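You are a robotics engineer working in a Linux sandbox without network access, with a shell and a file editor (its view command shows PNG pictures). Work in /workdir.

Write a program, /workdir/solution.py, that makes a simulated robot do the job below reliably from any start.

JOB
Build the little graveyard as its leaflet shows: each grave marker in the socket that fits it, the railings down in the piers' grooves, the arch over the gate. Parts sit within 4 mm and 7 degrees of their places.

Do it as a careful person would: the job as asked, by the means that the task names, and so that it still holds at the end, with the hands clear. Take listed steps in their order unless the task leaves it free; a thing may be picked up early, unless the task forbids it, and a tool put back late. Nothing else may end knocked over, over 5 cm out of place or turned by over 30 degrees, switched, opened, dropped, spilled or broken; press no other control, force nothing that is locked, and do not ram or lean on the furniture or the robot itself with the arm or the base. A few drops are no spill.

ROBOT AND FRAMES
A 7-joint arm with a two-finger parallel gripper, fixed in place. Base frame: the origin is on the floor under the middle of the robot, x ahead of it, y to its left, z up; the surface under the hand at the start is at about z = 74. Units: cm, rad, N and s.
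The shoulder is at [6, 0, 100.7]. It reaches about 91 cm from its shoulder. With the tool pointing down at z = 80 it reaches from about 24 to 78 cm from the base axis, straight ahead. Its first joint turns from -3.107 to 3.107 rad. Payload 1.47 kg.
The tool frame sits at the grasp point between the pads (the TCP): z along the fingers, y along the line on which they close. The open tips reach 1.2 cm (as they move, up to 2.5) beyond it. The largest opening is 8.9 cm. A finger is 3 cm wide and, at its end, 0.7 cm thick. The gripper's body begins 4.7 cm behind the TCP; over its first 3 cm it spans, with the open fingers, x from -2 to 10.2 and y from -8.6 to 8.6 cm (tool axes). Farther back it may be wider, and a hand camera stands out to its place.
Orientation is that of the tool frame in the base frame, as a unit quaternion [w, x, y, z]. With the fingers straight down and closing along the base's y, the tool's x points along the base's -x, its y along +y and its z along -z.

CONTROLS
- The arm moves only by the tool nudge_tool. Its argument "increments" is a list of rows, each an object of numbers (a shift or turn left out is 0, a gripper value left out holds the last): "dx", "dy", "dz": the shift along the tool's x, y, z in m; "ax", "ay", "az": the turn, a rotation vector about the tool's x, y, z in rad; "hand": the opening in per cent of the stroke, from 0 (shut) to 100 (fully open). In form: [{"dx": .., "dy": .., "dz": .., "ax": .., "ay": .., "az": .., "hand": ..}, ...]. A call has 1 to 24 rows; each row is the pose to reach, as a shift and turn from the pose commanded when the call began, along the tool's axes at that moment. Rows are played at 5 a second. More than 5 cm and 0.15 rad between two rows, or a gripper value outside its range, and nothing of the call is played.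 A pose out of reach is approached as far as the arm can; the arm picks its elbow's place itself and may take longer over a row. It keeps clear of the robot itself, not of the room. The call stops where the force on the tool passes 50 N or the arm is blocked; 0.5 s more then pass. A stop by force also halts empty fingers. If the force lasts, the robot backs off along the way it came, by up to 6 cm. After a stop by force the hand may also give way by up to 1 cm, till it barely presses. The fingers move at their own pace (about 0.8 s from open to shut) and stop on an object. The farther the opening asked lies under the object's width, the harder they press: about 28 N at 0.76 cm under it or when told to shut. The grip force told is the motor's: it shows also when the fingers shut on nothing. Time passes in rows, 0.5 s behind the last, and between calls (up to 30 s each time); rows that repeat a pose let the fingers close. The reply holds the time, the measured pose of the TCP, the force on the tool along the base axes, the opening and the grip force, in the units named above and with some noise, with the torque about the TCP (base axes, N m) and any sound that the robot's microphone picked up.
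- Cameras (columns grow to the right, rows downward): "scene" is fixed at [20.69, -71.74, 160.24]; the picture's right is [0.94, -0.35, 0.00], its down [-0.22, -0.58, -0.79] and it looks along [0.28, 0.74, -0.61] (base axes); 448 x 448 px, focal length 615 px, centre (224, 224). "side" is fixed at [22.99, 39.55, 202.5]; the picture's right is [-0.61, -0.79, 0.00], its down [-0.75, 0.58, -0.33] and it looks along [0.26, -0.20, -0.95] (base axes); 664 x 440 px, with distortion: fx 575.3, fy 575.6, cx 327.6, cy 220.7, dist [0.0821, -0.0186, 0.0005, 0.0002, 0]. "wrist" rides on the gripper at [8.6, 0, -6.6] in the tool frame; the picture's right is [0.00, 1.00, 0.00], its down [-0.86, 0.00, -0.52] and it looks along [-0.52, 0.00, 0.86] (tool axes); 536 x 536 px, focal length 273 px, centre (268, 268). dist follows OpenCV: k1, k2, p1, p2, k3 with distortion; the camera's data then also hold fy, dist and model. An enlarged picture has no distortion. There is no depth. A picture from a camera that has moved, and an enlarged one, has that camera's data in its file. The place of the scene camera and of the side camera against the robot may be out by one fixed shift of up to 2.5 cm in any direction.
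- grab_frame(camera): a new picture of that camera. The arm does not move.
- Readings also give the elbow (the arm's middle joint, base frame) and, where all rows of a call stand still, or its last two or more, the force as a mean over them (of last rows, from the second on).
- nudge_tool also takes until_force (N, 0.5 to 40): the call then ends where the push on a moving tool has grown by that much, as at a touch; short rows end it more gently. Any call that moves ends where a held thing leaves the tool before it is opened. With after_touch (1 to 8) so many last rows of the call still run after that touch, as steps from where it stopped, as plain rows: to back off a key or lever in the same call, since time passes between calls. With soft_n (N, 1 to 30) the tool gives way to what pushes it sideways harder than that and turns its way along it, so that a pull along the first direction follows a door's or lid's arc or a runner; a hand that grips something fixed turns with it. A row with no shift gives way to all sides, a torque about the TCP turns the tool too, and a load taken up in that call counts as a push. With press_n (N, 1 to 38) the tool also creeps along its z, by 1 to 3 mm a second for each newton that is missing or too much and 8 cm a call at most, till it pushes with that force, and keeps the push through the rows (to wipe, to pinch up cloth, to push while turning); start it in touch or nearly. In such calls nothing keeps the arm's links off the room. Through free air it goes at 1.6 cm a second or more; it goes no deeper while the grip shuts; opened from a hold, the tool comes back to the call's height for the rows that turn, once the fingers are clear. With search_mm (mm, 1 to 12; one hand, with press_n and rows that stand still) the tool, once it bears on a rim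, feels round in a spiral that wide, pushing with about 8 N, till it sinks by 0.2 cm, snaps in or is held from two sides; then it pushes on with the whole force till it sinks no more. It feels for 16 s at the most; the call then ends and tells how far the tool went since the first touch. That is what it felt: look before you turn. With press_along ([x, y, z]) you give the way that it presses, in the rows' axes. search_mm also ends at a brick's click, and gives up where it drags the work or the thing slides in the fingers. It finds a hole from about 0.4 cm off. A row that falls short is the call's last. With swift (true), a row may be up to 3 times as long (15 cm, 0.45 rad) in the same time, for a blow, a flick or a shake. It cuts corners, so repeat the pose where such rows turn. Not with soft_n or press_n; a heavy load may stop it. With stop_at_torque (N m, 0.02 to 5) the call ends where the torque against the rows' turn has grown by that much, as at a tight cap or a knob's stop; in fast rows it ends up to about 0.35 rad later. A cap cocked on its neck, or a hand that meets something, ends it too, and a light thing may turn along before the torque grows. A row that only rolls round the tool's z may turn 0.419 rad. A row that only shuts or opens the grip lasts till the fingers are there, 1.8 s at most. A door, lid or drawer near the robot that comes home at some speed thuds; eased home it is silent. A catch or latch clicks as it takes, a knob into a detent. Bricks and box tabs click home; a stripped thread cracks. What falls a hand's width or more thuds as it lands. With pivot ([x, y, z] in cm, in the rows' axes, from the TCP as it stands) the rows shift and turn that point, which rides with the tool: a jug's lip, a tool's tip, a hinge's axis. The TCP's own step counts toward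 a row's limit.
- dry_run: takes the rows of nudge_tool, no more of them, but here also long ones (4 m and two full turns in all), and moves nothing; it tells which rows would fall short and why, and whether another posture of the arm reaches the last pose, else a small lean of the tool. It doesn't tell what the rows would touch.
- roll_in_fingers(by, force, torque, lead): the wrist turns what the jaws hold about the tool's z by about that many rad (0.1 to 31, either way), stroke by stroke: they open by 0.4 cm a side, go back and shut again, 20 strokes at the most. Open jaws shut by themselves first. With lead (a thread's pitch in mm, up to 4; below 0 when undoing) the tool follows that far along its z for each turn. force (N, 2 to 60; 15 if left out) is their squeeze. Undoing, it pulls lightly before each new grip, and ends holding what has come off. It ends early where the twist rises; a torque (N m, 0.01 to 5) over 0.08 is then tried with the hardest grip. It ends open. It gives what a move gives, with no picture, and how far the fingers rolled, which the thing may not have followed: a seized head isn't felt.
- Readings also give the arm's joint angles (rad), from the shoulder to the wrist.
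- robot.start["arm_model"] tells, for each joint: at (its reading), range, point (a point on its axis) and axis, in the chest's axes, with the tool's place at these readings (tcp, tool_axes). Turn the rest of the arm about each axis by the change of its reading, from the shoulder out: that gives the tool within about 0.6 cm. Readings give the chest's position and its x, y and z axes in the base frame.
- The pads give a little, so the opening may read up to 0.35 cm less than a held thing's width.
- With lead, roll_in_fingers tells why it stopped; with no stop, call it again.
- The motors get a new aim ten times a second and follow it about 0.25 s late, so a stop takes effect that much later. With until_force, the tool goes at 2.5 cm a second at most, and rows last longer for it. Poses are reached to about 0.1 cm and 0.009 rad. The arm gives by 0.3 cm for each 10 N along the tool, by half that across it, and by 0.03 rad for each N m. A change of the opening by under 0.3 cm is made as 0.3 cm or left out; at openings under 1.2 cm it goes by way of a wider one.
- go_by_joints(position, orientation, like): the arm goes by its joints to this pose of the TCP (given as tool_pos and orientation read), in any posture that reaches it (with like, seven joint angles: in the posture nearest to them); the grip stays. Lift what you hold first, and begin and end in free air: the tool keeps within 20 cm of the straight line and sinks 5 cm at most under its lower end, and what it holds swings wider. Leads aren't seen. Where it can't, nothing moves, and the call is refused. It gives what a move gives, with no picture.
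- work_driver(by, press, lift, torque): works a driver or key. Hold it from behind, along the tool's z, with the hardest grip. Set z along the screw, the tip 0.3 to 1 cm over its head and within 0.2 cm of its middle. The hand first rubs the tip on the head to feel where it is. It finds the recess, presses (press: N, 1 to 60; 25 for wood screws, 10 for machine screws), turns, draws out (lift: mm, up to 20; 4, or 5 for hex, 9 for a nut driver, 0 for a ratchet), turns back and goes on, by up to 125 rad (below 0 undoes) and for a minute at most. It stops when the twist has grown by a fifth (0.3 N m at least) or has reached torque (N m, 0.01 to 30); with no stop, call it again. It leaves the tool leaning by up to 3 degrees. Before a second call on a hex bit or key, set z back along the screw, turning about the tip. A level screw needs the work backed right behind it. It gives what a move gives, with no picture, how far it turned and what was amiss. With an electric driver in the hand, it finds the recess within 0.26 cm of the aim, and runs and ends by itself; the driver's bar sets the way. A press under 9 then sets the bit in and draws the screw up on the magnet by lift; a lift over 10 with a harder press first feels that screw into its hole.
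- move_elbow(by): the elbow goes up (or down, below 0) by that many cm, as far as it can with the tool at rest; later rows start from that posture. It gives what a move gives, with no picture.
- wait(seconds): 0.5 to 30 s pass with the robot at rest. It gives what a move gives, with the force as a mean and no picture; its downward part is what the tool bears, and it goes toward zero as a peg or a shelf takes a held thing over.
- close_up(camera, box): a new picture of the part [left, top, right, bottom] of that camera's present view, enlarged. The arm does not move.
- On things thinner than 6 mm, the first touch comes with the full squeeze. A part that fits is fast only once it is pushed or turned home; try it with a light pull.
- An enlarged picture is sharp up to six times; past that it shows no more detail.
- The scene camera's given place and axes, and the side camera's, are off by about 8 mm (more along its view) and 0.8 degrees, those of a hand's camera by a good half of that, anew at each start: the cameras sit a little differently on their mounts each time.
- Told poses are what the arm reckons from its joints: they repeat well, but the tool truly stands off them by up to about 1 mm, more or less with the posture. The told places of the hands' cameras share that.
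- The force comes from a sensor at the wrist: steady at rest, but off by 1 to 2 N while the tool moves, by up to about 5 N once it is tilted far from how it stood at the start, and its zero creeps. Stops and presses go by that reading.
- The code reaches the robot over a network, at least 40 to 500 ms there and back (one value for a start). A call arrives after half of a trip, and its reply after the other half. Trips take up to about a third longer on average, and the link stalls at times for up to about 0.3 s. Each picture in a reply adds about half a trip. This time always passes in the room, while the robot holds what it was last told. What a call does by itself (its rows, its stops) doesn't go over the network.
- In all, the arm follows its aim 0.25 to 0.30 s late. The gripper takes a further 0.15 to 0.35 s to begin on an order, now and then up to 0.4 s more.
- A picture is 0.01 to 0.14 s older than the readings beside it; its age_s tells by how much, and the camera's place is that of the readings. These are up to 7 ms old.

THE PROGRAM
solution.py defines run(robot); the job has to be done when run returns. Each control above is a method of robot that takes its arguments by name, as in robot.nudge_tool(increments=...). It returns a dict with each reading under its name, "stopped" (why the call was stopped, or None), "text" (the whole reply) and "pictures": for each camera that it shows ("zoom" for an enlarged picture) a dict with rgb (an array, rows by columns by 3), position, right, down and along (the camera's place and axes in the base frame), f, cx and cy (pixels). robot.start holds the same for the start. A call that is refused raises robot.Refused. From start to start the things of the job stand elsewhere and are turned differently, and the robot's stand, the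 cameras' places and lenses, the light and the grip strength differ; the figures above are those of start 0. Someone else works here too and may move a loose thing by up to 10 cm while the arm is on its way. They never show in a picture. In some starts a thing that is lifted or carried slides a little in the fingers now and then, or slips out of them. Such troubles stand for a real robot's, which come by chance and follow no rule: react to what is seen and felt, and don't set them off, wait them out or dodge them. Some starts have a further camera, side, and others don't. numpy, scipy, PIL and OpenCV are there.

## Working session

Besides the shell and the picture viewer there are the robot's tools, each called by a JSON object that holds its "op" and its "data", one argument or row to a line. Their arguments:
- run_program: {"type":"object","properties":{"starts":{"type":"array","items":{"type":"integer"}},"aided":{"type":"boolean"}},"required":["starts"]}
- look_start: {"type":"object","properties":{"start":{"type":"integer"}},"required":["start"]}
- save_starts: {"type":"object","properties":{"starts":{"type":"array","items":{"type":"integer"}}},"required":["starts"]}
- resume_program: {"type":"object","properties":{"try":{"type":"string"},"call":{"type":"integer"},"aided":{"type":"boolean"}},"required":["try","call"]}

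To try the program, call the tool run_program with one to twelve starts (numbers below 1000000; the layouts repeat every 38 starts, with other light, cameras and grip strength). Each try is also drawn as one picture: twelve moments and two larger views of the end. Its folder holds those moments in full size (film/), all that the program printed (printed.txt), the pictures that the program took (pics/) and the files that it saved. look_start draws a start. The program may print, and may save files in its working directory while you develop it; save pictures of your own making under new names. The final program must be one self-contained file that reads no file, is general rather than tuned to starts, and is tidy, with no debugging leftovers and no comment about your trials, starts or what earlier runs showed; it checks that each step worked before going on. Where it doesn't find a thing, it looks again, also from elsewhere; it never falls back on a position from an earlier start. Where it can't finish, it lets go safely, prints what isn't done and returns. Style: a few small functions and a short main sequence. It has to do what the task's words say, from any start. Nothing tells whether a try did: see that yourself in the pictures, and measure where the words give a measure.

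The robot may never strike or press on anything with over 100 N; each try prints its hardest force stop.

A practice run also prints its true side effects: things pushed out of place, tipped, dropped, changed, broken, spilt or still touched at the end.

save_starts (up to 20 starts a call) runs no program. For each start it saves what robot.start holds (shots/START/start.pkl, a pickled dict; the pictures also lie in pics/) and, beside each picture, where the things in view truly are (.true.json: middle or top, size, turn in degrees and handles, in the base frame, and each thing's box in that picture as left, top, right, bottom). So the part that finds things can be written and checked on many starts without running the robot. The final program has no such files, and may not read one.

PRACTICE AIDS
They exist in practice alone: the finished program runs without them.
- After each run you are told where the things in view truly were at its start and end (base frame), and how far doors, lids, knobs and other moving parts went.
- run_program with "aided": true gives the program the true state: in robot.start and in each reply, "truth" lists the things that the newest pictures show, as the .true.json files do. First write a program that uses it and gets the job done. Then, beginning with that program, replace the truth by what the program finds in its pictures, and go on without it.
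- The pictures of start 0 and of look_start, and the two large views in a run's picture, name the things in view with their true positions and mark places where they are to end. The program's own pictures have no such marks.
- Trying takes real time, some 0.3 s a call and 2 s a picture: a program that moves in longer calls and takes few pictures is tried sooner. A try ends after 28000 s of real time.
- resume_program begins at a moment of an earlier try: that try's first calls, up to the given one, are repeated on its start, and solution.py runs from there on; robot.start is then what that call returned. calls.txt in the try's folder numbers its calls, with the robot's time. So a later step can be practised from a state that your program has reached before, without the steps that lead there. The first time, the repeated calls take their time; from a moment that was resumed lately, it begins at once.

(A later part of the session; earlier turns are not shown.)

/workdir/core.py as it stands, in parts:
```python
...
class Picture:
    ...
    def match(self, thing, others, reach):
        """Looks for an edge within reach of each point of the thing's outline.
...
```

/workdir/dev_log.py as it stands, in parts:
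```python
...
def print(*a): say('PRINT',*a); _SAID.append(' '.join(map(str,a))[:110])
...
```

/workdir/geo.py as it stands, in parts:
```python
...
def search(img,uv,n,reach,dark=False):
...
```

View /workdir/runs/012_start2/film.png

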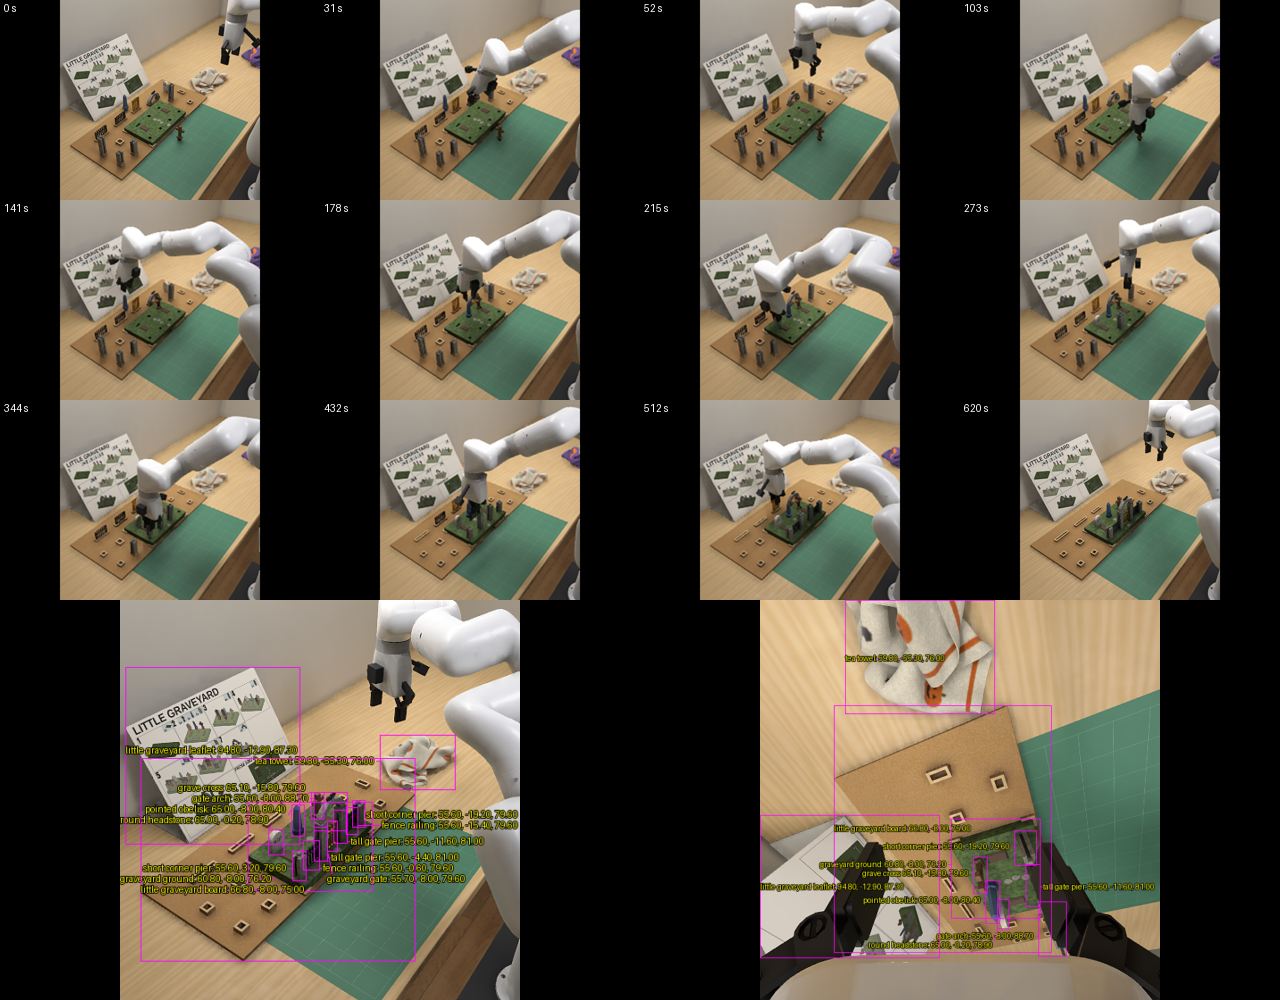

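{"op": "run_program", "data": {
  "starts": [3,4,5,6,7,8,9,10,11,12,13,14],
  "aided": true
}}

```text
start 3: the program ran to its end; ended at 664 s after 303 calls; force stops 0; side effects: none; picture: runs/013_start3/film.png
truly, at the start (base frame, cm): short corner pier middle [56.3, 22.5, 79.0], turned -90.0 degrees; tall gate pier middle [65.8, 30.5, 80.3], turned 0.0 degrees; tall gate pier middle [65.3, -16.5, 80.3], turned -90.0 degrees; short corner pier middle [56.8, 30.0, 79.0], turned 0.0 degrees; fence railing middle [74.3, 23.5, 77.4], turned -90.0 degrees; fence railing middle [74.3, 11.5, 77.4], turned -90.0 degrees; graveyard gate middle [74.3, 0.5, 78.6], turned -90.0 degrees; gate arch middle [75.5, -17.1, 78.0], turned 157.0 degrees; round headstone middle [71.7, -30.2, 78.3], turned -28.0 degrees; pointed obelisk middle [72.7, -9.5, 79.8], turned -151.0 degrees; grave cross middle [61.1, -22.8, 79.0], turned -43.0 degrees; tea towel middle [59.8, -45.3, 76.0], its own corners [[59.1, -58.5, 74.1], [65.8, -47.1, 74.2], [54.1, -34.8, 74.1], [57.1, -53.7, 75.9]], 23% lying open; graveyard ground middle [60.8, 2.0, 76.2], turned -90.0 degrees; little graveyard board middle [66.8, 2.0, 75.0], turned -90.0 degrees
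truly, at the end (base frame, cm): short corner pier middle [55.7, -9.2, 79.6], turned -90.0 degrees; tall gate pier middle [55.6, 5.6, 81.0], turned -90.0 degrees; tall gate pier middle [55.6, -1.6, 81.0], turned -90.0 degrees; short corner pier middle [55.6, 13.2, 79.6], turned -90.0 degrees; fence railing middle [55.6, 9.4, 79.6], turned 90.0 degrees; fence railing middle [55.7, -5.4, 79.6], turned -90.0 degrees; graveyard gate middle [55.6, 2.0, 79.6], turned -90.0 degrees; gate arch middle [55.7, 2.0, 88.7], turned 90.0 degrees; round headstone middle [65.0, 9.8, 78.9], turned -91.0 degrees; pointed obelisk middle [65.0, 2.0, 80.4], turned -150.0 degrees; grave cross middle [65.1, -5.8, 79.6], turned -90.0 degrees; graveyard ground middle [60.8, 2.0, 76.2], turned -90.0 degrees; little graveyard board middle [66.8, 2.0, 75.0], turned -90.0 degrees; little graveyard leaflet middle [94.4, 5.1, 87.3], turned -91.0 degrees
survey:11/0; CRO; OBE; HEA; the headstone does not sit in its place; survey:11/3; TAL; TAL; SHO; SHO; RAI; RAI; the railing does not sit in its place; survey:11/9; GAT; ARC; the arch does not sit in its place; not done: ['arch'] [434s]

start 4: the program ran to its end; ended at 703 s after 313 calls; force stops 0; side effects: none; picture: runs/013_start4/film.png
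truly, at the start (base frame, cm): short corner pier middle [51.3, 7.5, 79.0], turned -90.0 degrees; tall gate pier middle [60.8, 15.5, 80.3], turned 0.0 degrees; tall gate pier middle [60.3, -31.5, 80.3], turned -90.0 degrees; short corner pier middle [51.8, 15.0, 79.0], turned 0.0 degrees; fence railing middle [69.3, 8.5, 77.4], turned -90.0 degrees; fence railing middle [69.3, -3.5, 77.4], turned -90.0 degrees; graveyard gate middle [69.3, -14.5, 78.6], turned -90.0 degrees; gate arch middle [71.3, -22.2, 78.0], turned -26.0 degrees; round headstone middle [60.2, -36.4, 78.3], turned 156.0 degrees; pointed obelisk middle [72.9, -8.5, 79.8], turned 66.0 degrees; grave cross middle [31.4, -19.3, 78.1], turned 147.0 degrees; graveyard ground middle [55.8, -13.0, 76.2], turned -90.0 degrees
truly, at the end (base frame, cm): short corner pier middle [50.7, -24.2, 79.6], turned 90.0 degrees; tall gate pier middle [50.6, -9.4, 81.0], turned -90.0 degrees; tall gate pier middle [50.7, -16.6, 81.0], turned -90.0 degrees; short corner pier middle [50.6, -1.8, 79.6], turned -90.0 degrees; fence railing middle [50.6, -5.5, 79.6], turned -90.0 degrees; fence railing middle [50.7, -20.4, 79.6], turned -90.0 degrees; graveyard gate middle [50.7, -13.0, 79.6], turned -90.0 degrees; gate arch middle [50.7, -13.0, 88.7], turned -90.0 degrees; round headstone middle [60.0, -5.2, 78.9], turned 90.0 degrees; pointed obelisk middle [60.1, -13.0, 80.4], turned 30.0 degrees; grave cross middle [60.1, -20.8, 79.6], turned 90.0 degrees; tea towel middle [54.8, -60.3, 76.0], its own corners [[54.2, -73.5, 74.1], [60.8, -62.1, 74.2], [49.1, -49.8, 74.1], [52.1, -68.7, 75.9]], 23% lying open; graveyard ground middle [55.8, -13.0, 76.2], turned -90.0 degrees
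survey:11/0; CRO; OBE; HEA; TAL; TAL; SHO; SHO; rim1.5; RAI; slide railing [-0.2  0.  -0. ] [-0. -1. -0.]; RAI; GAT; ARC; survey:11/10; no part that is due can be taken; survey:10/9; survey:11/10; no part that is due can be taken; not done: ['tall pier'] [462s]

start 5: the program ran to its end; ended at 633 s after 283 calls; force stops 0; side effects: none; picture: runs/013_start5/film.png
truly, at the start (base frame, cm): short corner pier middle [56.3, 7.5, 79.0], turned -90.0 degrees; tall gate pier middle [65.8, 15.5, 80.3], turned 0.0 degrees; tall gate pier middle [65.3, -31.5, 80.3], turned -90.0 degrees; short corner pier middle [56.8, 15.0, 79.0], turned 0.0 degrees; fence railing middle [74.3, 8.5, 77.4], turned -90.0 degrees; fence railing middle [74.3, -3.5, 77.4], turned -90.0 degrees; graveyard gate middle [74.3, -14.5, 78.6], turned -90.0 degrees; gate arch middle [79.3, -31.1, 78.0], turned -116.0 degrees; round headstone middle [65.4, -37.1, 78.3], turned -170.0 degrees; pointed obelisk middle [80.3, -12.3, 79.8], turned 48.0 degrees; grave cross middle [40.8, -30.5, 78.1], turned -43.0 degrees; graveyard ground middle [60.8, -13.0, 76.2], turned -90.0 degrees; little graveyard board middle [66.8, -13.0, 75.0], turned -90.0 degrees
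truly, at the end (base frame, cm): short corner pier middle [55.7, -24.2, 79.6], turned 90.0 degrees; tall gate pier middle [55.7, -9.4, 81.0], turned -90.0 degrees; tall gate pier middle [55.7, -16.6, 81.0], turned -90.0 degrees; short corner pier middle [55.7, -1.8, 79.6], turned -90.0 degrees; fence railing middle [55.7, -5.6, 79.6], turned -90.0 degrees; fence railing middle [55.7, -20.4, 79.6], turned -90.0 degrees; graveyard gate middle [55.6, -13.0, 79.6], turned -90.0 degrees; gate arch middle [55.7, -13.0, 88.7], turned 90.0 degrees; round headstone middle [65.1, -5.2, 78.9], turned -90.0 degrees; pointed obelisk middle [65.1, -13.0, 80.4], turned 30.0 degrees; grave cross middle [65.1, -20.8, 79.6], turned -90.0 degrees; tea towel middle [59.8, -60.3, 76.0], its own corners [[59.2, -73.5, 74.1], [65.8, -62.1, 74.2], [54.1, -49.8, 74.1], [57.1, -68.7, 75.9]], 23% lying open; graveyard ground middle [60.8, -13.0, 76.2], turned -90.0 degrees; little graveyard board middle [66.8, -13.0, 75.0], turned -90.0 degrees
survey:11/0; CRO; OBE; HEA; TAL; TAL; SHO; SHO; rim1.4; RAI; RAI; GAT; rim1.1; rim1.1; ARC; slide arch [0.1 0.  0.1] [-0.  0. -0.]; the arch does not sit in its place; survey:11/11; not done: [] [422s]

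start 6: the program ran to its end; ended at 574 s after 239 calls; force stops 0; side effects: none; picture: runs/013_start6/film.png
truly, at the start (base frame, cm): short corner pier middle [51.3, 37.5, 79.0], turned -90.0 degrees; tall gate pier middle [60.8, 45.5, 80.3], turned 0.0 degrees; tall gate pier middle [60.3, -1.5, 80.3], turned -90.0 degrees; short corner pier middle [51.8, 45.0, 79.0], turned 0.0 degrees; fence railing middle [69.3, 38.5, 77.4], turned -90.0 degrees; fence railing middle [69.3, 26.5, 77.4], turned -90.0 degrees; graveyard gate middle [69.3, 15.5, 78.6], turned -90.0 degrees; gate arch middle [68.0, -1.9, 78.0], turned -25.0 degrees; round headstone middle [72.1, -12.3, 78.3], turned 100.0 degrees; pointed obelisk middle [74.7, 27.5, 79.8], turned 35.0 degrees; grave cross middle [40.8, 4.5, 78.1], turned -51.0 degrees
truly, at the end (base frame, cm): short corner pier middle [50.6, 5.8, 79.6], turned -90.0 degrees; tall gate pier middle [50.6, 20.6, 81.0], turned 90.0 degrees; tall gate pier middle [50.6, 13.4, 81.0], turned -90.0 degrees; short corner pier middle [50.6, 28.2, 79.6], turned 90.0 degrees; fence railing middle [50.6, 9.7, 79.6], turned -90.0 degrees; fence railing middle [67.0, 27.9, 75.7], turned -95.0 degrees; graveyard gate middle [69.3, 15.5, 78.6], turned -90.0 degrees; gate arch middle [68.0, -1.9, 78.0], turned -25.0 degrees; round headstone middle [60.0, 24.8, 78.9], turned 90.0 degrees; pointed obelisk middle [60.0, 17.0, 80.4], turned 30.0 degrees; grave cross middle [60.0, 9.2, 79.6], turned -90.0 degrees; little graveyard board middle [61.8, 17.0, 75.0], turned -90.0 degrees; little graveyard leaflet middle [89.7, 19.4, 87.3], turned -91.0 degrees; graveyard ground middle [55.8, 17.0, 76.2], turned -90.0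 degrees
survey:11/0; CRO; OBE; HEA; slide headstone [ 0.7 -0.1  0.6] [-0. -9. -0.]; slide headstone [-0.3 -0.   0.2] [-0.  2. -0.]; TAL; TAL; SHO; SHO; slide short pier [-0.1  0.   0.3] [ 0.  2. -0.]; the short pier does not go home; survey:11/7; RAI; the railing does not sit in its place; survey:11/8; RAI; a move was stopped: stopped in row 9: the held thing left the tool; the commanded pose is now the measured one; not done: ['railing'] [383s]

start 7: the program ran to its end; ended at 386 s after 166 calls; force stops 0; side effects: none; picture: runs/013_start7/film.png
truly, at the start (base frame, cm): short corner pier middle [56.3, 2.5, 79.0], turned -90.0 degrees; tall gate pier middle [65.8, 10.5, 80.3], turned 0.0 degrees; tall gate pier middle [65.3, -36.5, 80.3], turned -90.0 degrees; short corner pier middle [56.8, 10.0, 79.0], turned 0.0 degrees; fence railing middle [74.3, 3.5, 77.4], turned -90.0 degrees; fence railing middle [74.3, -8.5, 77.4], turned -90.0 degrees; graveyard gate middle [74.3, -19.5, 78.6], turned -90.0 degrees; gate arch middle [72.8, -39.8, 78.0], turned -48.0 degrees; round headstone middle [67.5, -50.0, 78.3], turned -4.0 degrees; pointed obelisk middle [71.1, -0.3, 79.8], turned -2.0 degrees; grave cross middle [57.0, -47.7, 79.0], turned 60.0 degrees; graveyard ground middle [60.8, -18.0, 76.2], turned -90.0 degrees; little graveyard board middle [66.8, -18.0, 75.0], turned -90.0 degrees
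truly, at the end (base frame, cm): short corner pier middle [56.3, 2.5, 79.0], turned -90.0 degrees; tall gate pier middle [65.8, 10.5, 80.3], turned 0.0 degrees; tall gate pier middle [65.3, -36.5, 80.3], turned -90.0 degrees; short corner pier middle [56.8, 10.0, 79.0], turned 0.0 degrees; fence railing middle [74.3, 3.5, 77.4], turned -90.0 degrees; fence railing middle [74.3, -8.5, 77.4], turned -90.0 degrees; graveyard gate middle [74.3, -19.5, 78.6], turned -90.0 degrees; gate arch middle [72.8, -39.8, 78.0], turned -48.0 degrees; round headstone middle [65.0, -10.2, 78.9], turned -91.0 degrees; pointed obelisk middle [65.0, -18.0, 80.4], turned -30.0 degrees; grave cross middle [65.0, -25.8, 79.6], turned -90.0 degrees; graveyard ground middle [60.8, -18.0, 76.2], turned -90.0 degrees; little graveyard board middle [66.8, -18.0, 75.0], turned -90.0 degrees; little graveyard leaflet middle [93.5, -23.2, 87.3], turned -89.0 degrees
survey:11/0; CRO; OBE; a move was stopped: stopped in row 6: the held thing left the tool; the commanded pose is now the measured one; survey:11/1; OBE; a move was stopped: stopped in row 11: the held thing left the tool; the commanded pose is now the measured on; survey:11/1; OBE; HEA; slide headstone [-0.5  0.   0.8] [ 0.  2. -0.]; rim1.2; rim1.3; rim1.3; the headstone does not sit in its place; not done: ['headstone'] [294s]

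start 8: the program ran to its end; ended at 699 s after 294 calls; force stops 0; side effects: none; picture: runs/013_start8/film.png
truly, at the start (base frame, cm): short corner pier middle [51.3, 17.5, 79.0], turned -90.0 degrees; tall gate pier middle [60.8, 25.5, 80.3], turned 0.0 degrees; tall gate pier middle [60.3, -21.5, 80.3], turned -90.0 degrees; short corner pier middle [51.8, 25.0, 79.0], turned 0.0 degrees; fence railing middle [69.3, 18.5, 77.4], turned -90.0 degrees; fence railing middle [69.3, 6.5, 77.4], turned -90.0 degrees; graveyard gate middle [69.3, -4.5, 78.6], turned -90.0 degrees; gate arch middle [65.4, -22.2, 78.0], turned -93.0 degrees; round headstone middle [63.1, -30.2, 78.3], turned 128.0 degrees; pointed obelisk middle [75.5, -13.4, 79.8], turned -61.0 degrees; grave cross middle [54.1, -21.8, 79.0], turned -9.0 degrees; graveyard ground middle [55.8, -3.0, 76.2], turned -90.0 degrees; little graveyard board middle [61.8, -3.0, 75.0], turned -90.0 degrees
truly, at the end (base frame, cm): short corner pier middle [50.6, -14.2, 79.6], turned -89.0 degrees; tall gate pier middle [50.7, 0.6, 81.0], turned -90.0 degrees; tall gate pier middle [50.6, -6.6, 81.0], turned -91.0 degrees; short corner pier middle [50.7, 8.2, 79.6], turned -90.0 degrees; fence railing middle [50.7, 4.5, 79.6], turned -90.0 degrees; fence railing middle [50.6, -10.3, 79.6], turned -90.0 degrees; graveyard gate middle [50.6, -3.0, 79.6], turned -90.0 degrees; gate arch middle [50.6, -2.9, 88.7], turned -90.0 degrees; round headstone middle [60.0, 4.8, 78.9], turned 89.0 degrees; pointed obelisk middle [60.1, -3.0, 80.4], turned -90.0 degrees; grave cross middle [60.1, -10.8, 79.6], turned -90.0 degrees; graveyard ground middle [55.8, -3.0, 76.2], turned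 -90.0 degrees; little graveyard board middle [61.8, -3.0, 75.0], turned -90.0 degrees; little graveyard leaflet middle [89.2, -2.5, 87.3], turned -89.0 degrees
survey:11/0; CRO; OBE; HEA; TAL; TAL; SHO; rim1.4; SHO; slide short pier [-0.   0.   0.3] [ 0. -0. -0.]; RAI; the railing does not sit in its place; survey:11/8; RAI; GAT; the gate does not go home; survey:11/10; ARC; not done: [] [444s]

start 9: the program ran to its end; ended at 619 s after 292 calls; force stops 0; side effects: none; picture: runs/013_start9/film.png
truly, at the start (base frame, cm): short corner pier middle [51.3, 12.5, 79.0], turned -90.0 degrees; tall gate pier middle [60.8, 20.5, 80.3], turned 0.0 degrees; tall gate pier middle [60.3, -26.5, 80.3], turned -90.0 degrees; short corner pier middle [51.8, 20.0, 79.0], turned 0.0 degrees; fence railing middle [69.3, 13.5, 77.4], turned -90.0 degrees; fence railing middle [69.3, 1.5, 77.4], turned -90.0 degrees; graveyard gate middle [69.3, -9.5, 78.6], turned -90.0 degrees; gate arch middle [75.3, -11.1, 78.0], turned -75.0 degrees; round headstone middle [70.1, -37.3, 78.3], turned -20.0 degrees; pointed obelisk middle [60.9, 8.2, 79.8], turned -147.0 degrees; grave cross middle [47.6, -29.5, 79.0], turned -109.0 degrees; graveyard ground middle [55.8, -8.0, 76.2], turned -90.0 degrees; little graveyard board middle [61.8, -8.0, 75.0], turned -90.0 degrees
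truly, at the end (base frame, cm): short corner pier middle [50.6, -19.2, 79.6], turned -90.0 degrees; tall gate pier middle [50.6, -4.3, 81.0], turned -90.0 degrees; tall gate pier middle [50.6, -11.6, 81.0], turned -90.0 degrees; short corner pier middle [50.7, 3.2, 79.6], turned -90.0 degrees; fence railing middle [50.6, -0.5, 79.6], turned -91.0 degrees; fence railing middle [50.6, -15.3, 79.6], turned -90.0 degrees; graveyard gate middle [50.6, -8.0, 79.6], turned -90.0 degrees; gate arch middle [50.7, -8.0, 88.7], turned -90.0 degrees; round headstone middle [60.0, -0.2, 78.9], turned -91.0 degrees; pointed obelisk middle [60.0, -7.9, 80.4], turned -150.0 degrees; grave cross middle [60.1, -15.8, 79.6], turned 90.0 degrees; tea towel middle [54.8, -55.3, 76.0], its own corners [[54.2, -68.5, 74.1], [60.8, -57.1, 74.2], [49.1, -44.8, 74.1], [52.1, -63.7, 75.9]], 23% lying open; graveyard ground middle [55.8, -8.0, 76.2], turned -90.0 degrees; little graveyard board middle [61.8, -8.0, 75.0], turned -90.0 degrees
survey:11/0; CRO; OBE; HEA; TAL; TAL; SHO; SHO; RAI; RAI; GAT; ARC; survey:11/10; no part that is due can be taken; survey:11/10; no part that is due can be taken; not done: ['tall pier'] [431s]

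start 10: the program ran to its end; ended at 736 s after 303 calls; force stops 0; side effects: none; picture: runs/013_start10/film.png
truly, at the start (base frame, cm): short corner pier middle [56.3, 12.5, 79.0], turned -90.0 degrees; tall gate pier middle [65.8, 20.5, 80.3], turned 0.0 degrees; tall gate pier middle [65.3, -26.5, 80.3], turned -90.0 degrees; short corner pier middle [56.8, 20.0, 79.0], turned 0.0 degrees; fence railing middle [74.3, 13.5, 77.4], turned -90.0 degrees; fence railing middle [74.3, 1.5, 77.4], turned -90.0 degrees; graveyard gate middle [74.3, -9.5, 78.6], turned -90.0 degrees; gate arch middle [76.1, -17.8, 78.0], turned -31.0 degrees; round headstone middle [62.9, -32.3, 78.3], turned -120.0 degrees; pointed obelisk middle [79.7, 1.4, 79.8], turned 100.0 degrees; grave cross middle [47.1, -11.2, 78.1], turned -141.0 degrees
truly, at the end (base frame, cm): short corner pier middle [55.6, -19.2, 79.6], turned -89.0 degrees; tall gate pier middle [55.7, -4.4, 81.0], turned -90.0 degrees; tall gate pier middle [55.6, -11.6, 81.0], turned -90.0 degrees; short corner pier middle [55.7, 3.2, 79.6], turned -90.0 degrees; fence railing middle [55.7, -0.6, 79.6], turned -90.0 degrees; fence railing middle [55.6, -15.3, 79.6], turned -90.0 degrees; graveyard gate middle [55.6, -8.0, 79.6], turned -90.0 degrees; gate arch middle [55.6, -8.0, 88.7], turned -90.0 degrees; round headstone middle [65.0, -0.2, 78.9], turned 91.0 degrees; pointed obelisk middle [65.0, -8.0, 80.4], turned 90.0 degrees; grave cross middle [65.1, -15.8, 79.6], turned 90.0 degrees; tea towel middle [59.8, -55.3, 76.0], its own corners [[59.1, -68.6, 74.1], [65.7, -57.1, 74.2], [54.1, -44.8, 74.1], [57.0, -63.8, 75.9]], 23% lying open; graveyard ground middle [60.8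, -8.0, 76.2], turned -90.0 degrees; little graveyard board middle [66.8, -8.0, 75.0], turned -90.0 degrees
survey:11/0; CRO; rim1.4; OBE; HEA; rim1.4; TAL; TAL; SHO; SHO; RAI; the railing does not sit in its place; survey:11/8; RAI; GAT; ARC; survey:11/11; not done: [] [448s]

start 11: the program did not end by itself; ended at 76 s after 36 calls; force stops 0; side effects: none; picture: runs/013_start11/film.png
truly, at the start (base frame, cm): short corner pier middle [51.3, 17.5, 79.0], turned -90.0 degrees; tall gate pier middle [60.8, 25.5, 80.3], turned 0.0 degrees; tall gate pier middle [60.3, -21.5, 80.3], turned -90.0 degrees; short corner pier middle [51.8, 25.0, 79.0], turned 0.0 degrees; fence railing middle [69.3, 18.5, 77.4], turned -90.0 degrees; fence railing middle [69.3, 6.5, 77.4], turned -90.0 degrees; graveyard gate middle [69.3, -4.5, 78.6], turned -90.0 degrees; gate arch middle [68.9, -20.6, 78.0], turned -161.0 degrees; round headstone middle [70.2, -32.3, 78.3], turned -135.0 degrees; pointed obelisk middle [73.7, 9.1, 79.8], turned 60.0 degrees; grave cross middle [48.0, -33.7, 79.0], turned -117.0 degrees; graveyard ground middle [55.8, -3.0, 76.2], turned -90.0 degrees; little graveyard board middle [61.8, -3.0, 75.0], turned -90.0 degrees
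truly, at the end (base frame, cm): short corner pier middle [51.3, 17.5, 79.0], turned -90.0 degrees; tall gate pier middle [60.8, 25.5, 80.3], turned 0.0 degrees; tall gate pier middle [60.3, -21.5, 80.3], turned -90.0 degrees; short corner pier middle [51.8, 25.0, 79.0], turned 0.0 degrees; fence railing middle [69.3, 18.5, 77.4], turned -90.0 degrees; fence railing middle [69.3, 6.5, 77.4], turned -90.0 degrees; graveyard gate middle [69.3, -4.5, 78.6], turned -90.0 degrees; gate arch middle [68.9, -20.6, 78.0], turned -161.0 degrees; round headstone middle [70.2, -32.3, 78.3], turned -135.0 degrees; pointed obelisk middle [73.7, 9.1, 79.8], turned 60.0 degrees; grave cross middle [48.0, -33.7, 79.0], turned -117.0 degrees; tea towel middle [54.8, -50.3, 76.0], its own corners [[54.1, -63.6, 74.1], [60.7, -52.1, 74.2], [49.1, -39.8, 74.1], [52.0, -58.8, 75.9]], 23% lying open; graveyard ground middle [55.8, -3.0, 76.2], turned -90.0 degrees; little graveyard board middle [61.8, -3.0, 75.0], turned -90.0 degrees

start 12: the program ran to its end; ended at 648 s after 283 calls; force stops 0; side effects: none; picture: runs/013_start12/film.png
truly, at the start (base frame, cm): short corner pier middle [51.3, 27.5, 79.0], turned -90.0 degrees; tall gate pier middle [60.8, 35.5, 80.3], turned 0.0 degrees; tall gate pier middle [60.3, -11.5, 80.3], turned -90.0 degrees; short corner pier middle [51.8, 35.0, 79.0], turned 0.0 degrees; fence railing middle [69.3, 28.5, 77.4], turned -90.0 degrees; fence railing middle [69.3, 16.5, 77.4], turned -90.0 degrees; graveyard gate middle [69.3, 5.5, 78.6], turned -90.0 degrees; gate arch middle [71.5, -2.7, 78.0], turned -37.0 degrees; round headstone middle [70.3, -17.1, 78.3], turned 54.0 degrees; pointed obelisk middle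 [62.9, 24.8, 79.8], turned 32.0 degrees; grave cross middle [38.7, 12.6, 78.1], turned -2.0 degrees; graveyard ground middle [55.8, 7.0, 76.2], turned -90.0 degrees; little graveyard board middle [61.8, 7.0, 75.0], turned -90.0 degrees
truly, at the end (base frame, cm): short corner pier middle [50.7, -4.2, 79.6], turned -90.0 degrees; tall gate pier middle [50.7, 10.6, 81.0], turned -90.0 degrees; tall gate pier middle [50.7, 3.4, 81.0], turned -90.0 degrees; short corner pier middle [50.6, 18.2, 79.6], turned -89.0 degrees; fence railing middle [50.7, 14.4, 79.6], turned -90.0 degrees; fence railing middle [50.7, -0.4, 79.6], turned -90.0 degrees; graveyard gate middle [50.6, 7.0, 79.6], turned -90.0 degrees; gate arch middle [50.7, 7.0, 88.7], turned -90.0 degrees; round headstone middle [60.0, 14.8, 78.9], turned -89.0 degrees; pointed obelisk middle [60.1, 7.0, 80.4], turned 30.0 degrees; grave cross middle [60.1, -0.8, 79.6], turned -90.0 degrees; tea towel middle [54.8, -40.3, 76.0], its own corners [[54.1, -53.5, 74.1], [60.7, -42.1, 74.2], [49.1, -29.8, 74.1], [52.1, -48.7, 75.9]], 23% lying open; graveyard ground middle [55.8, 7.0, 76.2], turned -90.0 degrees; little graveyard board middle [61.8, 7.0, 75.0], turned -90.0 degrees
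survey:11/0; CRO; OBE; HEA; TAL; slide tall pier [-0.1  0.   0.3] [ 0.  0. -0.]; TAL; slide tall pier [-0.   0.   0.2] [ 0.  0. -0.]; SHO; SHO; RAI; RAI; GAT; rim1.1; rim1.1; rim1.2; ARC; survey:11/11; not done: [] [420s]

start 13: the program ran to its end; ended at 919 s after 297 calls; force stops 0; side effects: none; picture: runs/013_start13/film.png
truly, at the start (base frame, cm): short corner pier middle [51.3, 7.5, 79.0], turned -90.0 degrees; tall gate pier middle [60.8, 15.5, 80.3], turned 0.0 degrees; tall gate pier middle [60.3, -31.5, 80.3], turned -90.0 degrees; short corner pier middle [51.8, 15.0, 79.0], turned 0.0 degrees; fence railing middle [69.3, 8.5, 77.4], turned -90.0 degrees; fence railing middle [69.3, -3.5, 77.4], turned -90.0 degrees; graveyard gate middle [69.3, -14.5, 78.6], turned -90.0 degrees; gate arch middle [70.5, -25.3, 78.0], turned -117.0 degrees; round headstone middle [57.1, -41.7, 78.3], turned -22.0 degrees; pointed obelisk middle [58.3, 3.8, 79.8], turned -8.0 degrees; grave cross middle [36.1, -10.8, 78.1], turned -90.0 degrees
truly, at the end (base frame, cm): short corner pier middle [50.6, -24.2, 79.6], turned 90.0 degrees; tall gate pier middle [50.6, -9.4, 81.0], turned -90.0 degrees; tall gate pier middle [50.6, -16.6, 81.0], turned -90.0 degrees; short corner pier middle [50.6, -1.8, 79.6], turned -90.0 degrees; fence railing middle [69.3, 8.5, 77.4], turned -90.0 degrees; fence railing middle [69.3, -3.5, 77.4], turned -90.0 degrees; graveyard gate middle [69.3, -14.5, 78.6], turned -90.0 degrees; gate arch middle [70.5, -25.3, 78.0], turned -117.0 degrees; round headstone middle [60.0, -5.2, 78.9], turned -91.0 degrees; pointed obelisk middle [60.0, -13.0, 80.4], turned -30.0 degrees; grave cross middle [60.0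, -20.7, 79.6], turned -90.0 degrees; tea towel middle [54.8, -60.3, 76.0], its own corners [[54.2, -73.5, 74.1], [60.8, -62.1, 74.2], [49.1, -49.8, 74.1], [52.1, -68.7, 75.9]], 23% lying open; graveyard ground middle [55.8, -13.0, 76.2], turned -90.0 degrees; little graveyard board middle [61.8, -13.0, 75.0], turned -90.0 degrees; little graveyard leaflet middle [88.5, -18.7, 87.3], turned -89.0 degrees
survey:9/0; survey:9/0; survey:9/0; CRO; OBE; HEA; TAL; TAL; SHO; SHO; no part that is due can be taken; survey:9/7; survey:9/7; survey:9/7; no part that is due can be taken; survey:9/7; survey:9/7; survey:9/7; no part that is due can be taken; not done: ['railing'] [640s]

start 14: the program ran to its end; ended at 510 s after 202 calls; force stops 0; side effects: none; picture: runs/013_start14/film.png
truly, at the start (base frame, cm): short corner pier middle [51.3, 17.5, 79.0], turned -90.0 degrees; tall gate pier middle [60.8, 25.5, 80.3], turned 0.0 degrees; tall gate pier middle [60.3, -21.5, 80.3], turned -90.0 degrees; short corner pier middle [51.8, 25.0, 79.0], turned 0.0 degrees; fence railing middle [69.3, 18.5, 77.4], turned -90.0 degrees; fence railing middle [69.3, 6.5, 77.4], turned -90.0 degrees; graveyard gate middle [69.3, -4.5, 78.6], turned -90.0 degrees; gate arch middle [76.1, -22.8, 78.0], turned -84.0 degrees; round headstone middle [70.7, -32.3, 78.3], turned -6.0 degrees; pointed obelisk middle [73.7, 4.8, 79.8], turned 64.0 degrees; grave cross middle [46.9, -33.4, 79.0], turned -16.0 degrees; graveyard ground middle [55.8, -3.0, 76.2], turned -90.0 degrees; little graveyard board middle [61.8, -3.0, 75.0], turned -90.0 degrees
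truly, at the end (base frame, cm): short corner pier middle [51.3, 17.5, 79.0], turned -90.0 degrees; tall gate pier middle [50.6, -6.6, 81.0], turned -90.0 degrees; tall gate pier middle [50.6, 0.6, 81.0], turned -90.0 degrees; short corner pier middle [50.6, 8.2, 79.6], turned -90.0 degrees; fence railing middle [69.3, 18.5, 77.4], turned -90.0 degrees; fence railing middle [69.3, 6.5, 77.4], turned -90.0 degrees; graveyard gate middle [69.3, -4.5, 78.6], turned -90.0 degrees; gate arch middle [76.1, -22.8, 78.0], turned -84.0 degrees; round headstone middle [60.0, 4.8, 78.9], turned -90.0 degrees; pointed obelisk middle [60.0, -3.0, 80.4], turned 30.0 degrees; grave cross middle [60.0, -10.8, 79.6], turned -90.0 degrees; graveyard ground middle [55.8, -3.0, 76.2], turned -90.0 degrees; little graveyard board middle [61.8, -3.0, 75.0], turned -90.0 degrees; little graveyard leaflet middle [89.9, -5.6, 87.3], turned -89.0 degrees
survey:11/0; CRO; OBE; HEA; the headstone does not sit in its place; survey:11/3; TAL; a move was stopped: stopped in row 5: the held thing left the tool; the commanded pose is now the measured one; survey:11/3; TAL; TAL; SHO; the short pier does not sit in its place; not done: ['short pier'] [352s]
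```

```bash
cd /workdir; ls runs/013_start11; cat runs/013_start11/printed.txt; tail -n 12 runs/013_start11/log.txt | cut -c1-170; tail -n 3 runs/013_start11/calls.txt; free -m; grep -h -B3 'PRINT.*not sit' runs/013_*/log.txt | grep check_seat | cut -c1-170
```

```text
calls.txt
film
film.png
log.txt
pics
printed.txt
solution.py
  t66 c31 survey op 8.9 uf None -> [ 63.29 -15.55  98.26] err [-0.01  0.03 -0.03] rot 0.4 F [0.  0.  0.1] w 8.87 q3 -0.15 q7 -1.38  
  t71 c33 survey op 8.9 uf None -> [ 67.45 -27.98  98.23] err [ 0.01  0.01 -0.06] rot 0.3 F [-0.2 -0.1  0.3] w 8.87 q3 -0.36 q7 -0.09  
  t76 c35 survey op 8.9 uf None -> [ 55.37 -33.    98.33] err [0.01 0.01 0.04] rot 0.3 F [-0.1 -0.2  0.4] w 8.87 q3 -0.75 q7 1.12  
   fit p16 measure tall pier share 0.77 d [-0.06  0.02 -0.11] [ 0.2 -0.   1.3] at [60.86 25.51 76.39] 
   fit p16 measure tall pier share 0.72 d [ 0.06 -0.    0.06] [ 0.1 -0.2  1.2] at [ 60.3  -21.52  76.35] 
   fit p16 measure short pier share 0.64 d [-0.05  0.07  0.07] [0.8 0.1 0.1] at [51.87 25.12 76.37] 
   fit p16 measure short pier share 0.67 d [-0.04  0.03 -0.02] [ 0.2 -0.2  1.6] at [51.35 17.56 76.37] 
   fit p16 measure railing share 0.60 d [-0.09  0.02  0.12] [0.1 0.7 0.7] at [69.27 18.46 74.81] 
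   fit p16 measure railing share 0.57 d [-0.05  0.02  0.11] [-0.2  0.   0.4] at [69.29  6.45 74.8 ] 
   fit p16 measure gate share 0.66 d [0.   0.02 0.09] [ 0.1 -0.1  1.5] at [69.3  -4.54 75.98] 
   fit p16 measure cross share 0.76 d [ 0.05 -0.1  -0.06] [ 0.3  1.  15.3] at [ 47.87 -33.66  76.33] 
   fit p16 measure obelisk share 0.59 d [ 0.07 -0.09 -0.03] [-0.1 -0.2 -0.4] at [73.73  9.02 76.36] 
34 71.5 s close_up
35 75.9 s nudge_tool
36 76.2 s close_up
               total        used        free      shared  buff/cache   available
Mem:            3984         350        3273          13         587        3633
Swap:              0           0           0
   fit p59 check_seat railing share 0.55 d [-0.01  0.01  0.  ] [-0.1 -0.   0. ] at [55.62 -0.65 78.78] | true-est [ 0.08  0.05 -1.83] tilt 0 est 0.1 yaw -0
   fit p31 check_seat headstone share 0.64 d [-0.    0.05 -0.01] [ 0.4 -0.1  1.4] at [59.95  4.94 78.36] | true-est [ 0.07 -0.15 -1.26] tilt 0 est 0.4 yaw -2
   fit p66 check_seat short pier share 0.34 d [-0.02  0.02  0.01] [-0.3  0.2  0.5] at [50.5   8.28 77.18] | true-est [ 0.08 -0.07 -0.11] tilt 0 est 0.4 yaw -1
   fit p31 check_seat headstone share 0.96 d [-0.01  0.03  0.07] [-0.1 -0.2 -0.5] at [64.99  9.92 76.62] | true-est [ 0.   -0.12  0.48] tilt 0 est 0.2 yaw -1
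   fit p72 check_seat railing share 0.76 d [0.01 0.06 0.02] [ 0.3  0.2 -0.3] at [55.64 -5.33 78.61] | true-est [ 0.08 -0.06 -1.67] tilt 0 est 0.4 yaw 0
   fit p91 check_seat arch share 0.45 d [0.03 0.02 0.04] [0.5 0.2 0.7] at [55.6   2.07 84.43] | true-est [ 0.12 -0.06  1.08] tilt 0 est 0.5 yaw -1
   fit p74 check_seat arch share 0.42 d [-0.05 -0.03 -0.01] [-0.  -0.  -0.8] at [ 55.6  -12.93  86.98] | true-est [ 0.09 -0.07 -1.47] tilt 0 est 0.1 yaw 1
   fit p65 check_seat railing share 0.74 d [ 0.01 -0.07  0.01] [-0.  -0.   0.4] at [50.52  9.57 78.51] | true-est [ 0.08  0.13 -1.56] tilt 0 est 0.0 yaw -1
   fit p56 check_seat headstone share 0.49 d [ 0.04  0.01 -0.01] [ 0.   0.2 -0.3] at [ 65.   -10.24  75.85] | true-est [-0.    0.04  1.25] tilt 0 est 0.2 yaw -1
   fit p58 check_seat railing share 0.64 d [0.01 0.06 0.04] [ 0.4 -0.3  0.2] at [50.71  4.41 75.47] | true-est [0.01 0.07 1.48] tilt 0 est 0.5 yaw -0
```

```bash
cd /workdir; grep -h 'measure railing' runs/013_start13/log.txt | head -4| cut -c1-150; echo; grep  'FOUND tall' runs/013_start{4,9}/log.txt | cut -c1-170; grep -h 'measure' runs/013_start9/log.txt | tail -n 11 | cut -c1-150; grep -h 'calibrate site' runs/013_start13/log.txt | cut -c1-150
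```

```text
   fit p16 measure railing share 0.47 d [ 0.03 -0.    0.08] [-0.2  0.6 -0.1] at [69.15  8.62 74.92] 
   fit p16 measure railing share 0.47 d [ 0.06 -0.04  0.08] [0.  0.1 0.1] at [69.27 -3.41 74.92] 
   fit p16 measure railing share 0.42 d [-0.01 -0.13  0.04] [ 0.1  0.4 -0.2] at [69.02  8.61 74.98] 
   fit p16 measure railing share 0.47 d [-0.03  0.05 -0.  ] [-0.2 -0.2  0. ] at [69.29 -3.43 74.93] 

runs/013_start4/log.txt:  FOUND tall pier [60.84 15.47 80.3 ] up [ 0. -0.  1.]  | true-est [-0.04  0.03 -0.  ] tilt 0 est 0.2 yaw -1
runs/013_start4/log.txt:  FOUND tall pier [ 60.26 -31.53  80.29] up [-0.  0.  1.]  | true-est [0.04 0.03 0.01] tilt 0 est 0.1 yaw -1
runs/013_start4/log.txt:  FOUND tall pier [50.63 -9.33 82.25] up [-0.01 -0.01  1.  ]  | true-est [-0.03 -0.07 -1.25] tilt 0 est 0.7 yaw -0
runs/013_start4/log.txt:  FOUND tall pier [ 50.64 -16.54  80.97] up [ 0. -0.  1.] built | true-est [ 0.06 -0.06  0.03] tilt 0 est 0.1 yaw -1
runs/013_start4/log.txt:  FOUND tall pier [50.6  -9.35 80.99] up [-0.01 -0.    1.  ] built | true-est [ 0.   -0.05  0.01] tilt 0 est 0.5 yaw -0
runs/013_start4/log.txt:  FOUND tall pier [ 50.64 -16.57  82.18] up [-0. -0.  1.]  | true-est [ 0.06 -0.03 -1.18] tilt 0 est 0.0 yaw -0
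runs/013_start4/log.txt:  FOUND tall pier [50.6  -9.37 82.23] up [-0.01 -0.01  1.  ]  | true-est [ 0.   -0.03 -1.23] tilt 0 est 0.7 yaw -1
runs/013_start4/log.txt:  FOUND tall pier [ 50.65 -16.58  80.92] up [ 0. -0.  1.] built | true-est [ 0.05 -0.02  0.08] tilt 0 est 0.3 yaw -1
runs/013_start9/log.txt:  FOUND tall pier [60.81 20.58 80.37] up [0. 0. 1.]  | true-est [-0.01 -0.08 -0.07] tilt 0 est 0.3 yaw -1
runs/013_start9/log.txt:  FOUND tall pier [ 60.36 -26.41  80.36] up [-0.  0.  1.]  | true-est [-0.06 -0.09 -0.06] tilt 0 est 0.2 yaw -1
runs/013_start9/log.txt:  FOUND tall pier [50.64 -4.28 80.97] up [-0.01  0.    1.  ] built | true-est [-0.04 -0.02  0.03] tilt 0 est 0.4 yaw -2
runs/013_start9/log.txt:  FOUND tall pier [ 50.66 -11.46  82.25] up [-0. -0.  1.]  | true-est [-0.06 -0.14 -1.25] tilt 0 est 0.3 yaw -0
runs/013_start9/log.txt:  FOUND tall pier [50.66 -4.29 81.08] up [-0.01  0.    1.  ] built | true-est [-0.06 -0.01 -0.08] tilt 0 est 0.4 yaw -1
runs/013_start9/log.txt:  FOUND tall pier [ 50.68 -11.46  82.27] up [-0.01 -0.    1.  ]  | true-est [-0.08 -0.14 -1.27] tilt 0 est 0.4 yaw -0
   fit p91 measure cross share 0.71 d [0.09 0.04 0.09] [-0.   0.   0.3] at [ 60.12 -15.69  77.11] 
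   fit p91 measure obelisk share 0.68 d [ 0.04  0.05 -0.05] [-0.1 -0.1  1.1] at [60.09 -7.88 77.17] 
   fit p91 measure headstone share 0.78 d [ 0.04  0.01 -0.04] [ 0.2 -0.2  0.2] at [60.11 -0.12 77.18] 
   fit p91 measure tall pier share 0.58 d [ 0.01  0.02 -0.19] [ 0.3 -0.2  1.5] at [50.67 -4.27 77.23] 
   fit p91 measure tall pier share 0.66 d [0.04 0.05 0.1 ] [0.4 0.2 0.3] at [ 50.66 -11.44  78.42] 
   fit p91 measure short pier share 0.74 d [-0.01  0.02  0.02] [0.  0.5 0.8] at [50.64  3.3  77.14] 
   fit p91 measure short pier share 0.67 d [ 0.01  0.06 -0.  ] [0.1 0.3 2. ] at [ 50.62 -19.05  77.12] 
   fit p91 measure railing share 0.62 d [-0.03  0.09  0.  ] [ 0.2 -0.1 -0.5] at [50.63 -0.41 77.12] 
   fit p91 measure railing share 0.69 d [0.   0.1  0.01] [ 0.  -0.3 -0.2] at [ 50.65 -15.21  77.13] 
   fit p91 measure gate share 0.75 d [-0.06  0.02 -0.1 ] [ 0.  -1.6 -0.6] at [50.66 -7.89 77.12] 
   fit p91 measure arch share 0.70 d [0.07 0.02 0.03] [0.2 0.1 0.1] at [50.7  -7.88 85.65] 
   fit p2 calibrate site share 0.96 d [-0.08 -0.02  0.09] [-0.5  0.1 -0.4] at [ 55.44 -13.44  76.18] 
   fit p3 calibrate site share 0.95 d [0.09 0.   0.01] [-0.1  0.4 -0.3] at [ 55.27 -12.61  76.11] 
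   fit p4 calibrate site share 0.97 d [-0.06  0.02  0.05] [ 0.2 -0.  -0.3] at [ 56.09 -12.46  76.15] 
   fit p5 calibrate site share 0.91 d [-0.14  0.12 -0.12] [ 0.1  0.2 -0.4] at [ 56.19 -12.19  76.38] 
   fit p6 calibrate site share 0.92 d [-0.01 -0.1  -0.08] [-0.   0.5 -0.2] at [ 55.56 -12.71  76.02] 
   fit p7 calibrate site share 0.95 d [-0.01  0.09 -0.04] [-0.4 -0.  -0.2] at [ 55.55 -13.11  76.05] 
   fit p7 calibrate site share 0.93 d [0.   0.   0.04] [-0.   0.   0.4] at [ 55.76 -12.94  77.14] 
   fit p7 calibrate site share 0.93 d [-0.  0.  0.] [-0.  0.  0.] at [ 55.76 -12.94  77.14] 
```

```bash
cd /workdir; cat > st1.py <<'E'
import sys,glob,re,numpy as np
np.set_printoptions(suppress=True,precision=2,linewidth=200)
R={}
for f in sorted(glob.glob(f'runs/{sys.argv[1]}*/log.txt')):
    kind=None; q3=0
    for l in open(f):
        if l.startswith('=='): kind=' '.join(l.split('[')[0].split()[1:])
        m=re.search(r'q3 (\S+) q7 (\S+)',l)
        if m: q3=max(q3,abs(float(m[1])))
        m=re.match(r'\s+slide \[(.*?)\] \[(.*?)\] \| true-est \[(.*?)\] tilt (\d+) est (\S+)',l)
        if m:
            s,a,e=[np.array(m[i].split(),float) for i in (1,2,3)]
            R.setdefault(kind,[]).append(e)
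            if abs(e).max()>.2 or abs(s).max()>.2 or int(m[4])>1: print(f[5:16],kind,'slide',s,a,'err',e,'tilt',m[4],m[5])
    print(f[5:16],'max q3',q3)
for k,v in R.items(): v=np.array(v); print(k,len(v),np.median(v,0),1.48*np.median(abs(v-np.median(v,0)),0))
E
python st1.py 013; grep -B12 'PRINT.*go home' runs/013_start{6,8}/log.txt | cut -c20-190
```

```text
013_start10 max q3 0.5
013_start11 max q3 0.75
013_start12 cross slide [-0.04 -0.01  0.09] [-0.1  0.1  0.2] err [-0.05  0.05  0.27] tilt 1 0.3
013_start12 cross slide [ 0.01  0.   -0.01] [0. 0. 0.] err [-0.05  0.06  0.28] tilt 1 0.3
013_start12 obelisk slide [ 0.04  0.03 -0.03] [ 0.6  0.1 -0.1] err [-0.04 -0.04  0.21] tilt 1 0.5
013_start12 headstone slide [ 0.01 -0.01  0.04] [ 0.  -0.4  0.3] err [ 0.   -0.09  0.22] tilt 0 0.3
013_start12 tall pier slide [-0.05  0.02  0.3 ] [ 0.2  0.2 -0.1] err [-0.08  0.08  0.24] tilt 0 0.3
013_start12 short pier slide [ 0.01  0.   -0.01] [ 0.1 -0.  -0.1] err [-0.   -0.05  0.21] tilt 1 0.4
013_start12 max q3 0.94
013_start13 max q3 2.6
013_start14 max q3 0.94
013_start3/ max q3 0.58
013_start4/ max q3 1.15
013_start5/ max q3 0.4
013_start6/ headstone slide [ 0.71 -0.05  0.63] [-0.  -8.8 -0.1] err [ 0.06 -0.21 -0.27] tilt 7 9.0
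013_start6/ headstone slide [-0.34 -0.01  0.23] [-0.1  1.8 -0.1] err [ 0.11  0.04 -0.01] tilt 2 1.7
013_start6/ short pier slide [-0.01 -0.04 -0.01] [ 0.6  0.1 -0.4] err [ 0.09  0.01 -0.79] tilt 1 0.8
013_start6/ short pier slide [-0.05  0.    0.28] [ 0.1  1.7 -0.1] err [ 0.04 -0.06 -0.49] tilt 0 1.8
013_start6/ max q3 0.69
013_start7/ headstone slide [-0.52  0.04  0.78] [ 0.2  1.7 -0.5] err [-0.02 -0.04  0.23] tilt 2 1.4
013_start7/ headstone slide [-0.    0.   -0.01] [ 0.1  0.  -0.2] err [ 0.03 -0.09  0.21] tilt 0 0.2
013_start7/ max q3 0.44
013_start8/ short pier slide [-0.03  0.03  0.3 ] [ 0.4 -0.1 -0.1] err [-0.09  0.11  0.16] tilt 1 0.4
013_start8/ max q3 0.78
013_start9/ railing slide [-0.    0.04  0.06] [ 0.  -0.2 -0.2] err [-0.09 -0.   -0.23] tilt 1 0.3
013_start9/ max q3 1.07
cross 23 [ 0.   -0.01  0.06] [0.04 0.07 0.07]
obelisk 22 [-0.01 -0.03  0.05] [0.05 0.06 0.05]
headstone 26 [ 0.03 -0.07  0.06] [0.04 0.04 0.06]
tall pier 40 [0.02 0.01 0.03] [0.04 0.07 0.04]
short pier 41 [0.   0.01 0.05] [0.04 0.06 0.04]
railing 45 [-0.01  0.05 -0.1 ] [0.04 0.07 0.04]
gate 14 [-0.01  0.01 -0.11] [0.02 0.03 0.06]
arch 14 [-0.02  0.03  0.02] [0.02 0.05 0.07]
.txt-  t385 c160 lower op None uf 5 -> [50.59  5.82 84.83] err [-0.05  0.03 -0.05] rot 0.3 F [-0.4  0.2 -0.8] w 1.99 q3 0.04 q7 -1.43  
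.txt-   lower to 2.00 got 1.94
.txt-   fit p50 sight short pier share 0.54 d [-0.    0.    0.02] [ 0.  -0.1 -0.1] at [50.57  5.81 79.02] | true-est [ 0.04 -0.01 -0.75] tilt 0 est 0.1 yaw -0
.txt-   fit p50 sight short pier share 0.68 d [0.   0.   0.03] [ 0.1 -0.  -0.1] at [50.57  5.94 78.76] | true-est [ 0.04 -0.06 -0.49] tilt 0 est 1.8 yaw -0
.txt-   slide [-0.05  0.    0.28] [ 0.1  1.7 -0.1] | true-est [ 0.04 -0.06 -0.49] tilt 0 est 1.8 yaw -0
.txt-   fit p50 aim site share 0.92 d [-0.08 -0.06 -0.  ] [ 0.  0. -0.] at [55.7  17.07 77.09] 
.txt-  t387 c162 lower op None uf 5 -> [50.58  6.03 84.99] err [ 0.01  0.11 -0.07] rot 0.2 F [-0.7  1.8 -1.3] w 1.99 q3 0.04 q7 -1.39  
.txt-   lower to 1.90 got 1.83
.txt-  t390 c163 lower op None uf 12 -> [50.55  6.   83.75] err [-0.02  0.08 -0.11] rot 0.2 F [-0.2  1.8 -0.2] w 1.99 q3 0.04 q7 -1.38  
.txt-   lower to 0.70 got 0.59
.txt-  t392 c164 lower op None uf 10 -> [50.6   5.99 83.7 ] err [0.03 0.07 1.24] rot 0.2 F [-1.   1.4  0.1] w 1.99 q3 0.04 q7 -1.38 TOUCH 
.txt-   lower to -0.70 got 0.54
.txt:PRINT the short pier does not go home

.txt-  t596 c249 lower op None uf 5 -> [50.56 -3.03 92.21] err [-0.01  0.02 -0.01] rot 0.3 F [0.  0.6 0.3] w 0.40 q3 -0.03 q7 -1.63  
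.txt-   lower to 8.80 got 8.79
.txt-  t599 c250 lower op None uf 6 -> [50.56 -3.05 91.01] err [-0.01  0.   -0.01] rot 0.4 F [0.2 0.3 0.4] w 0.40 q3 -0.03 q7 -1.63  
.txt-   lower to 7.60 got 7.59
.txt-  t602 c251 lower op None uf 5 -> [50.62 -3.06 85.03] err [ 0.05 -0.01  0.01] rot 0.3 F [0.2 0.3 0.3] w 0.40 q3 -0.03 q7 -1.64  
.txt-   lower to 1.60 got 1.61
.txt-  t604 c252 lower op None uf 5 -> [50.63 -3.07 84.92] err [ 0.06 -0.02  0.  ] rot 0.3 F [0.1 0.3 0.3] w 0.40 q3 -0.03 q7 -1.64  
.txt-   lower to 1.50 got 1.50
.txt-  t607 c253 lower op None uf 6 -> [50.64 -3.07 84.01] err [ 0.07 -0.02  0.29] rot 0.3 F [ 0.1 -0.1  4.1] w 0.40 q3 -0.03 q7 -1.63  
.txt-   lower to 0.30 got 0.59
.txt-  t609 c254 lower op None uf 10 -> [50.68 -3.05 84.02] err [0.11 0.   1.3 ] rot 0.5 F [ 0.3 -0.4  0.8] w 0.40 q3 -0.03 q7 -1.63 TOUCH 
.txt-   lower to -0.70 got 0.60
.txt:PRINT the gate does not go home
```

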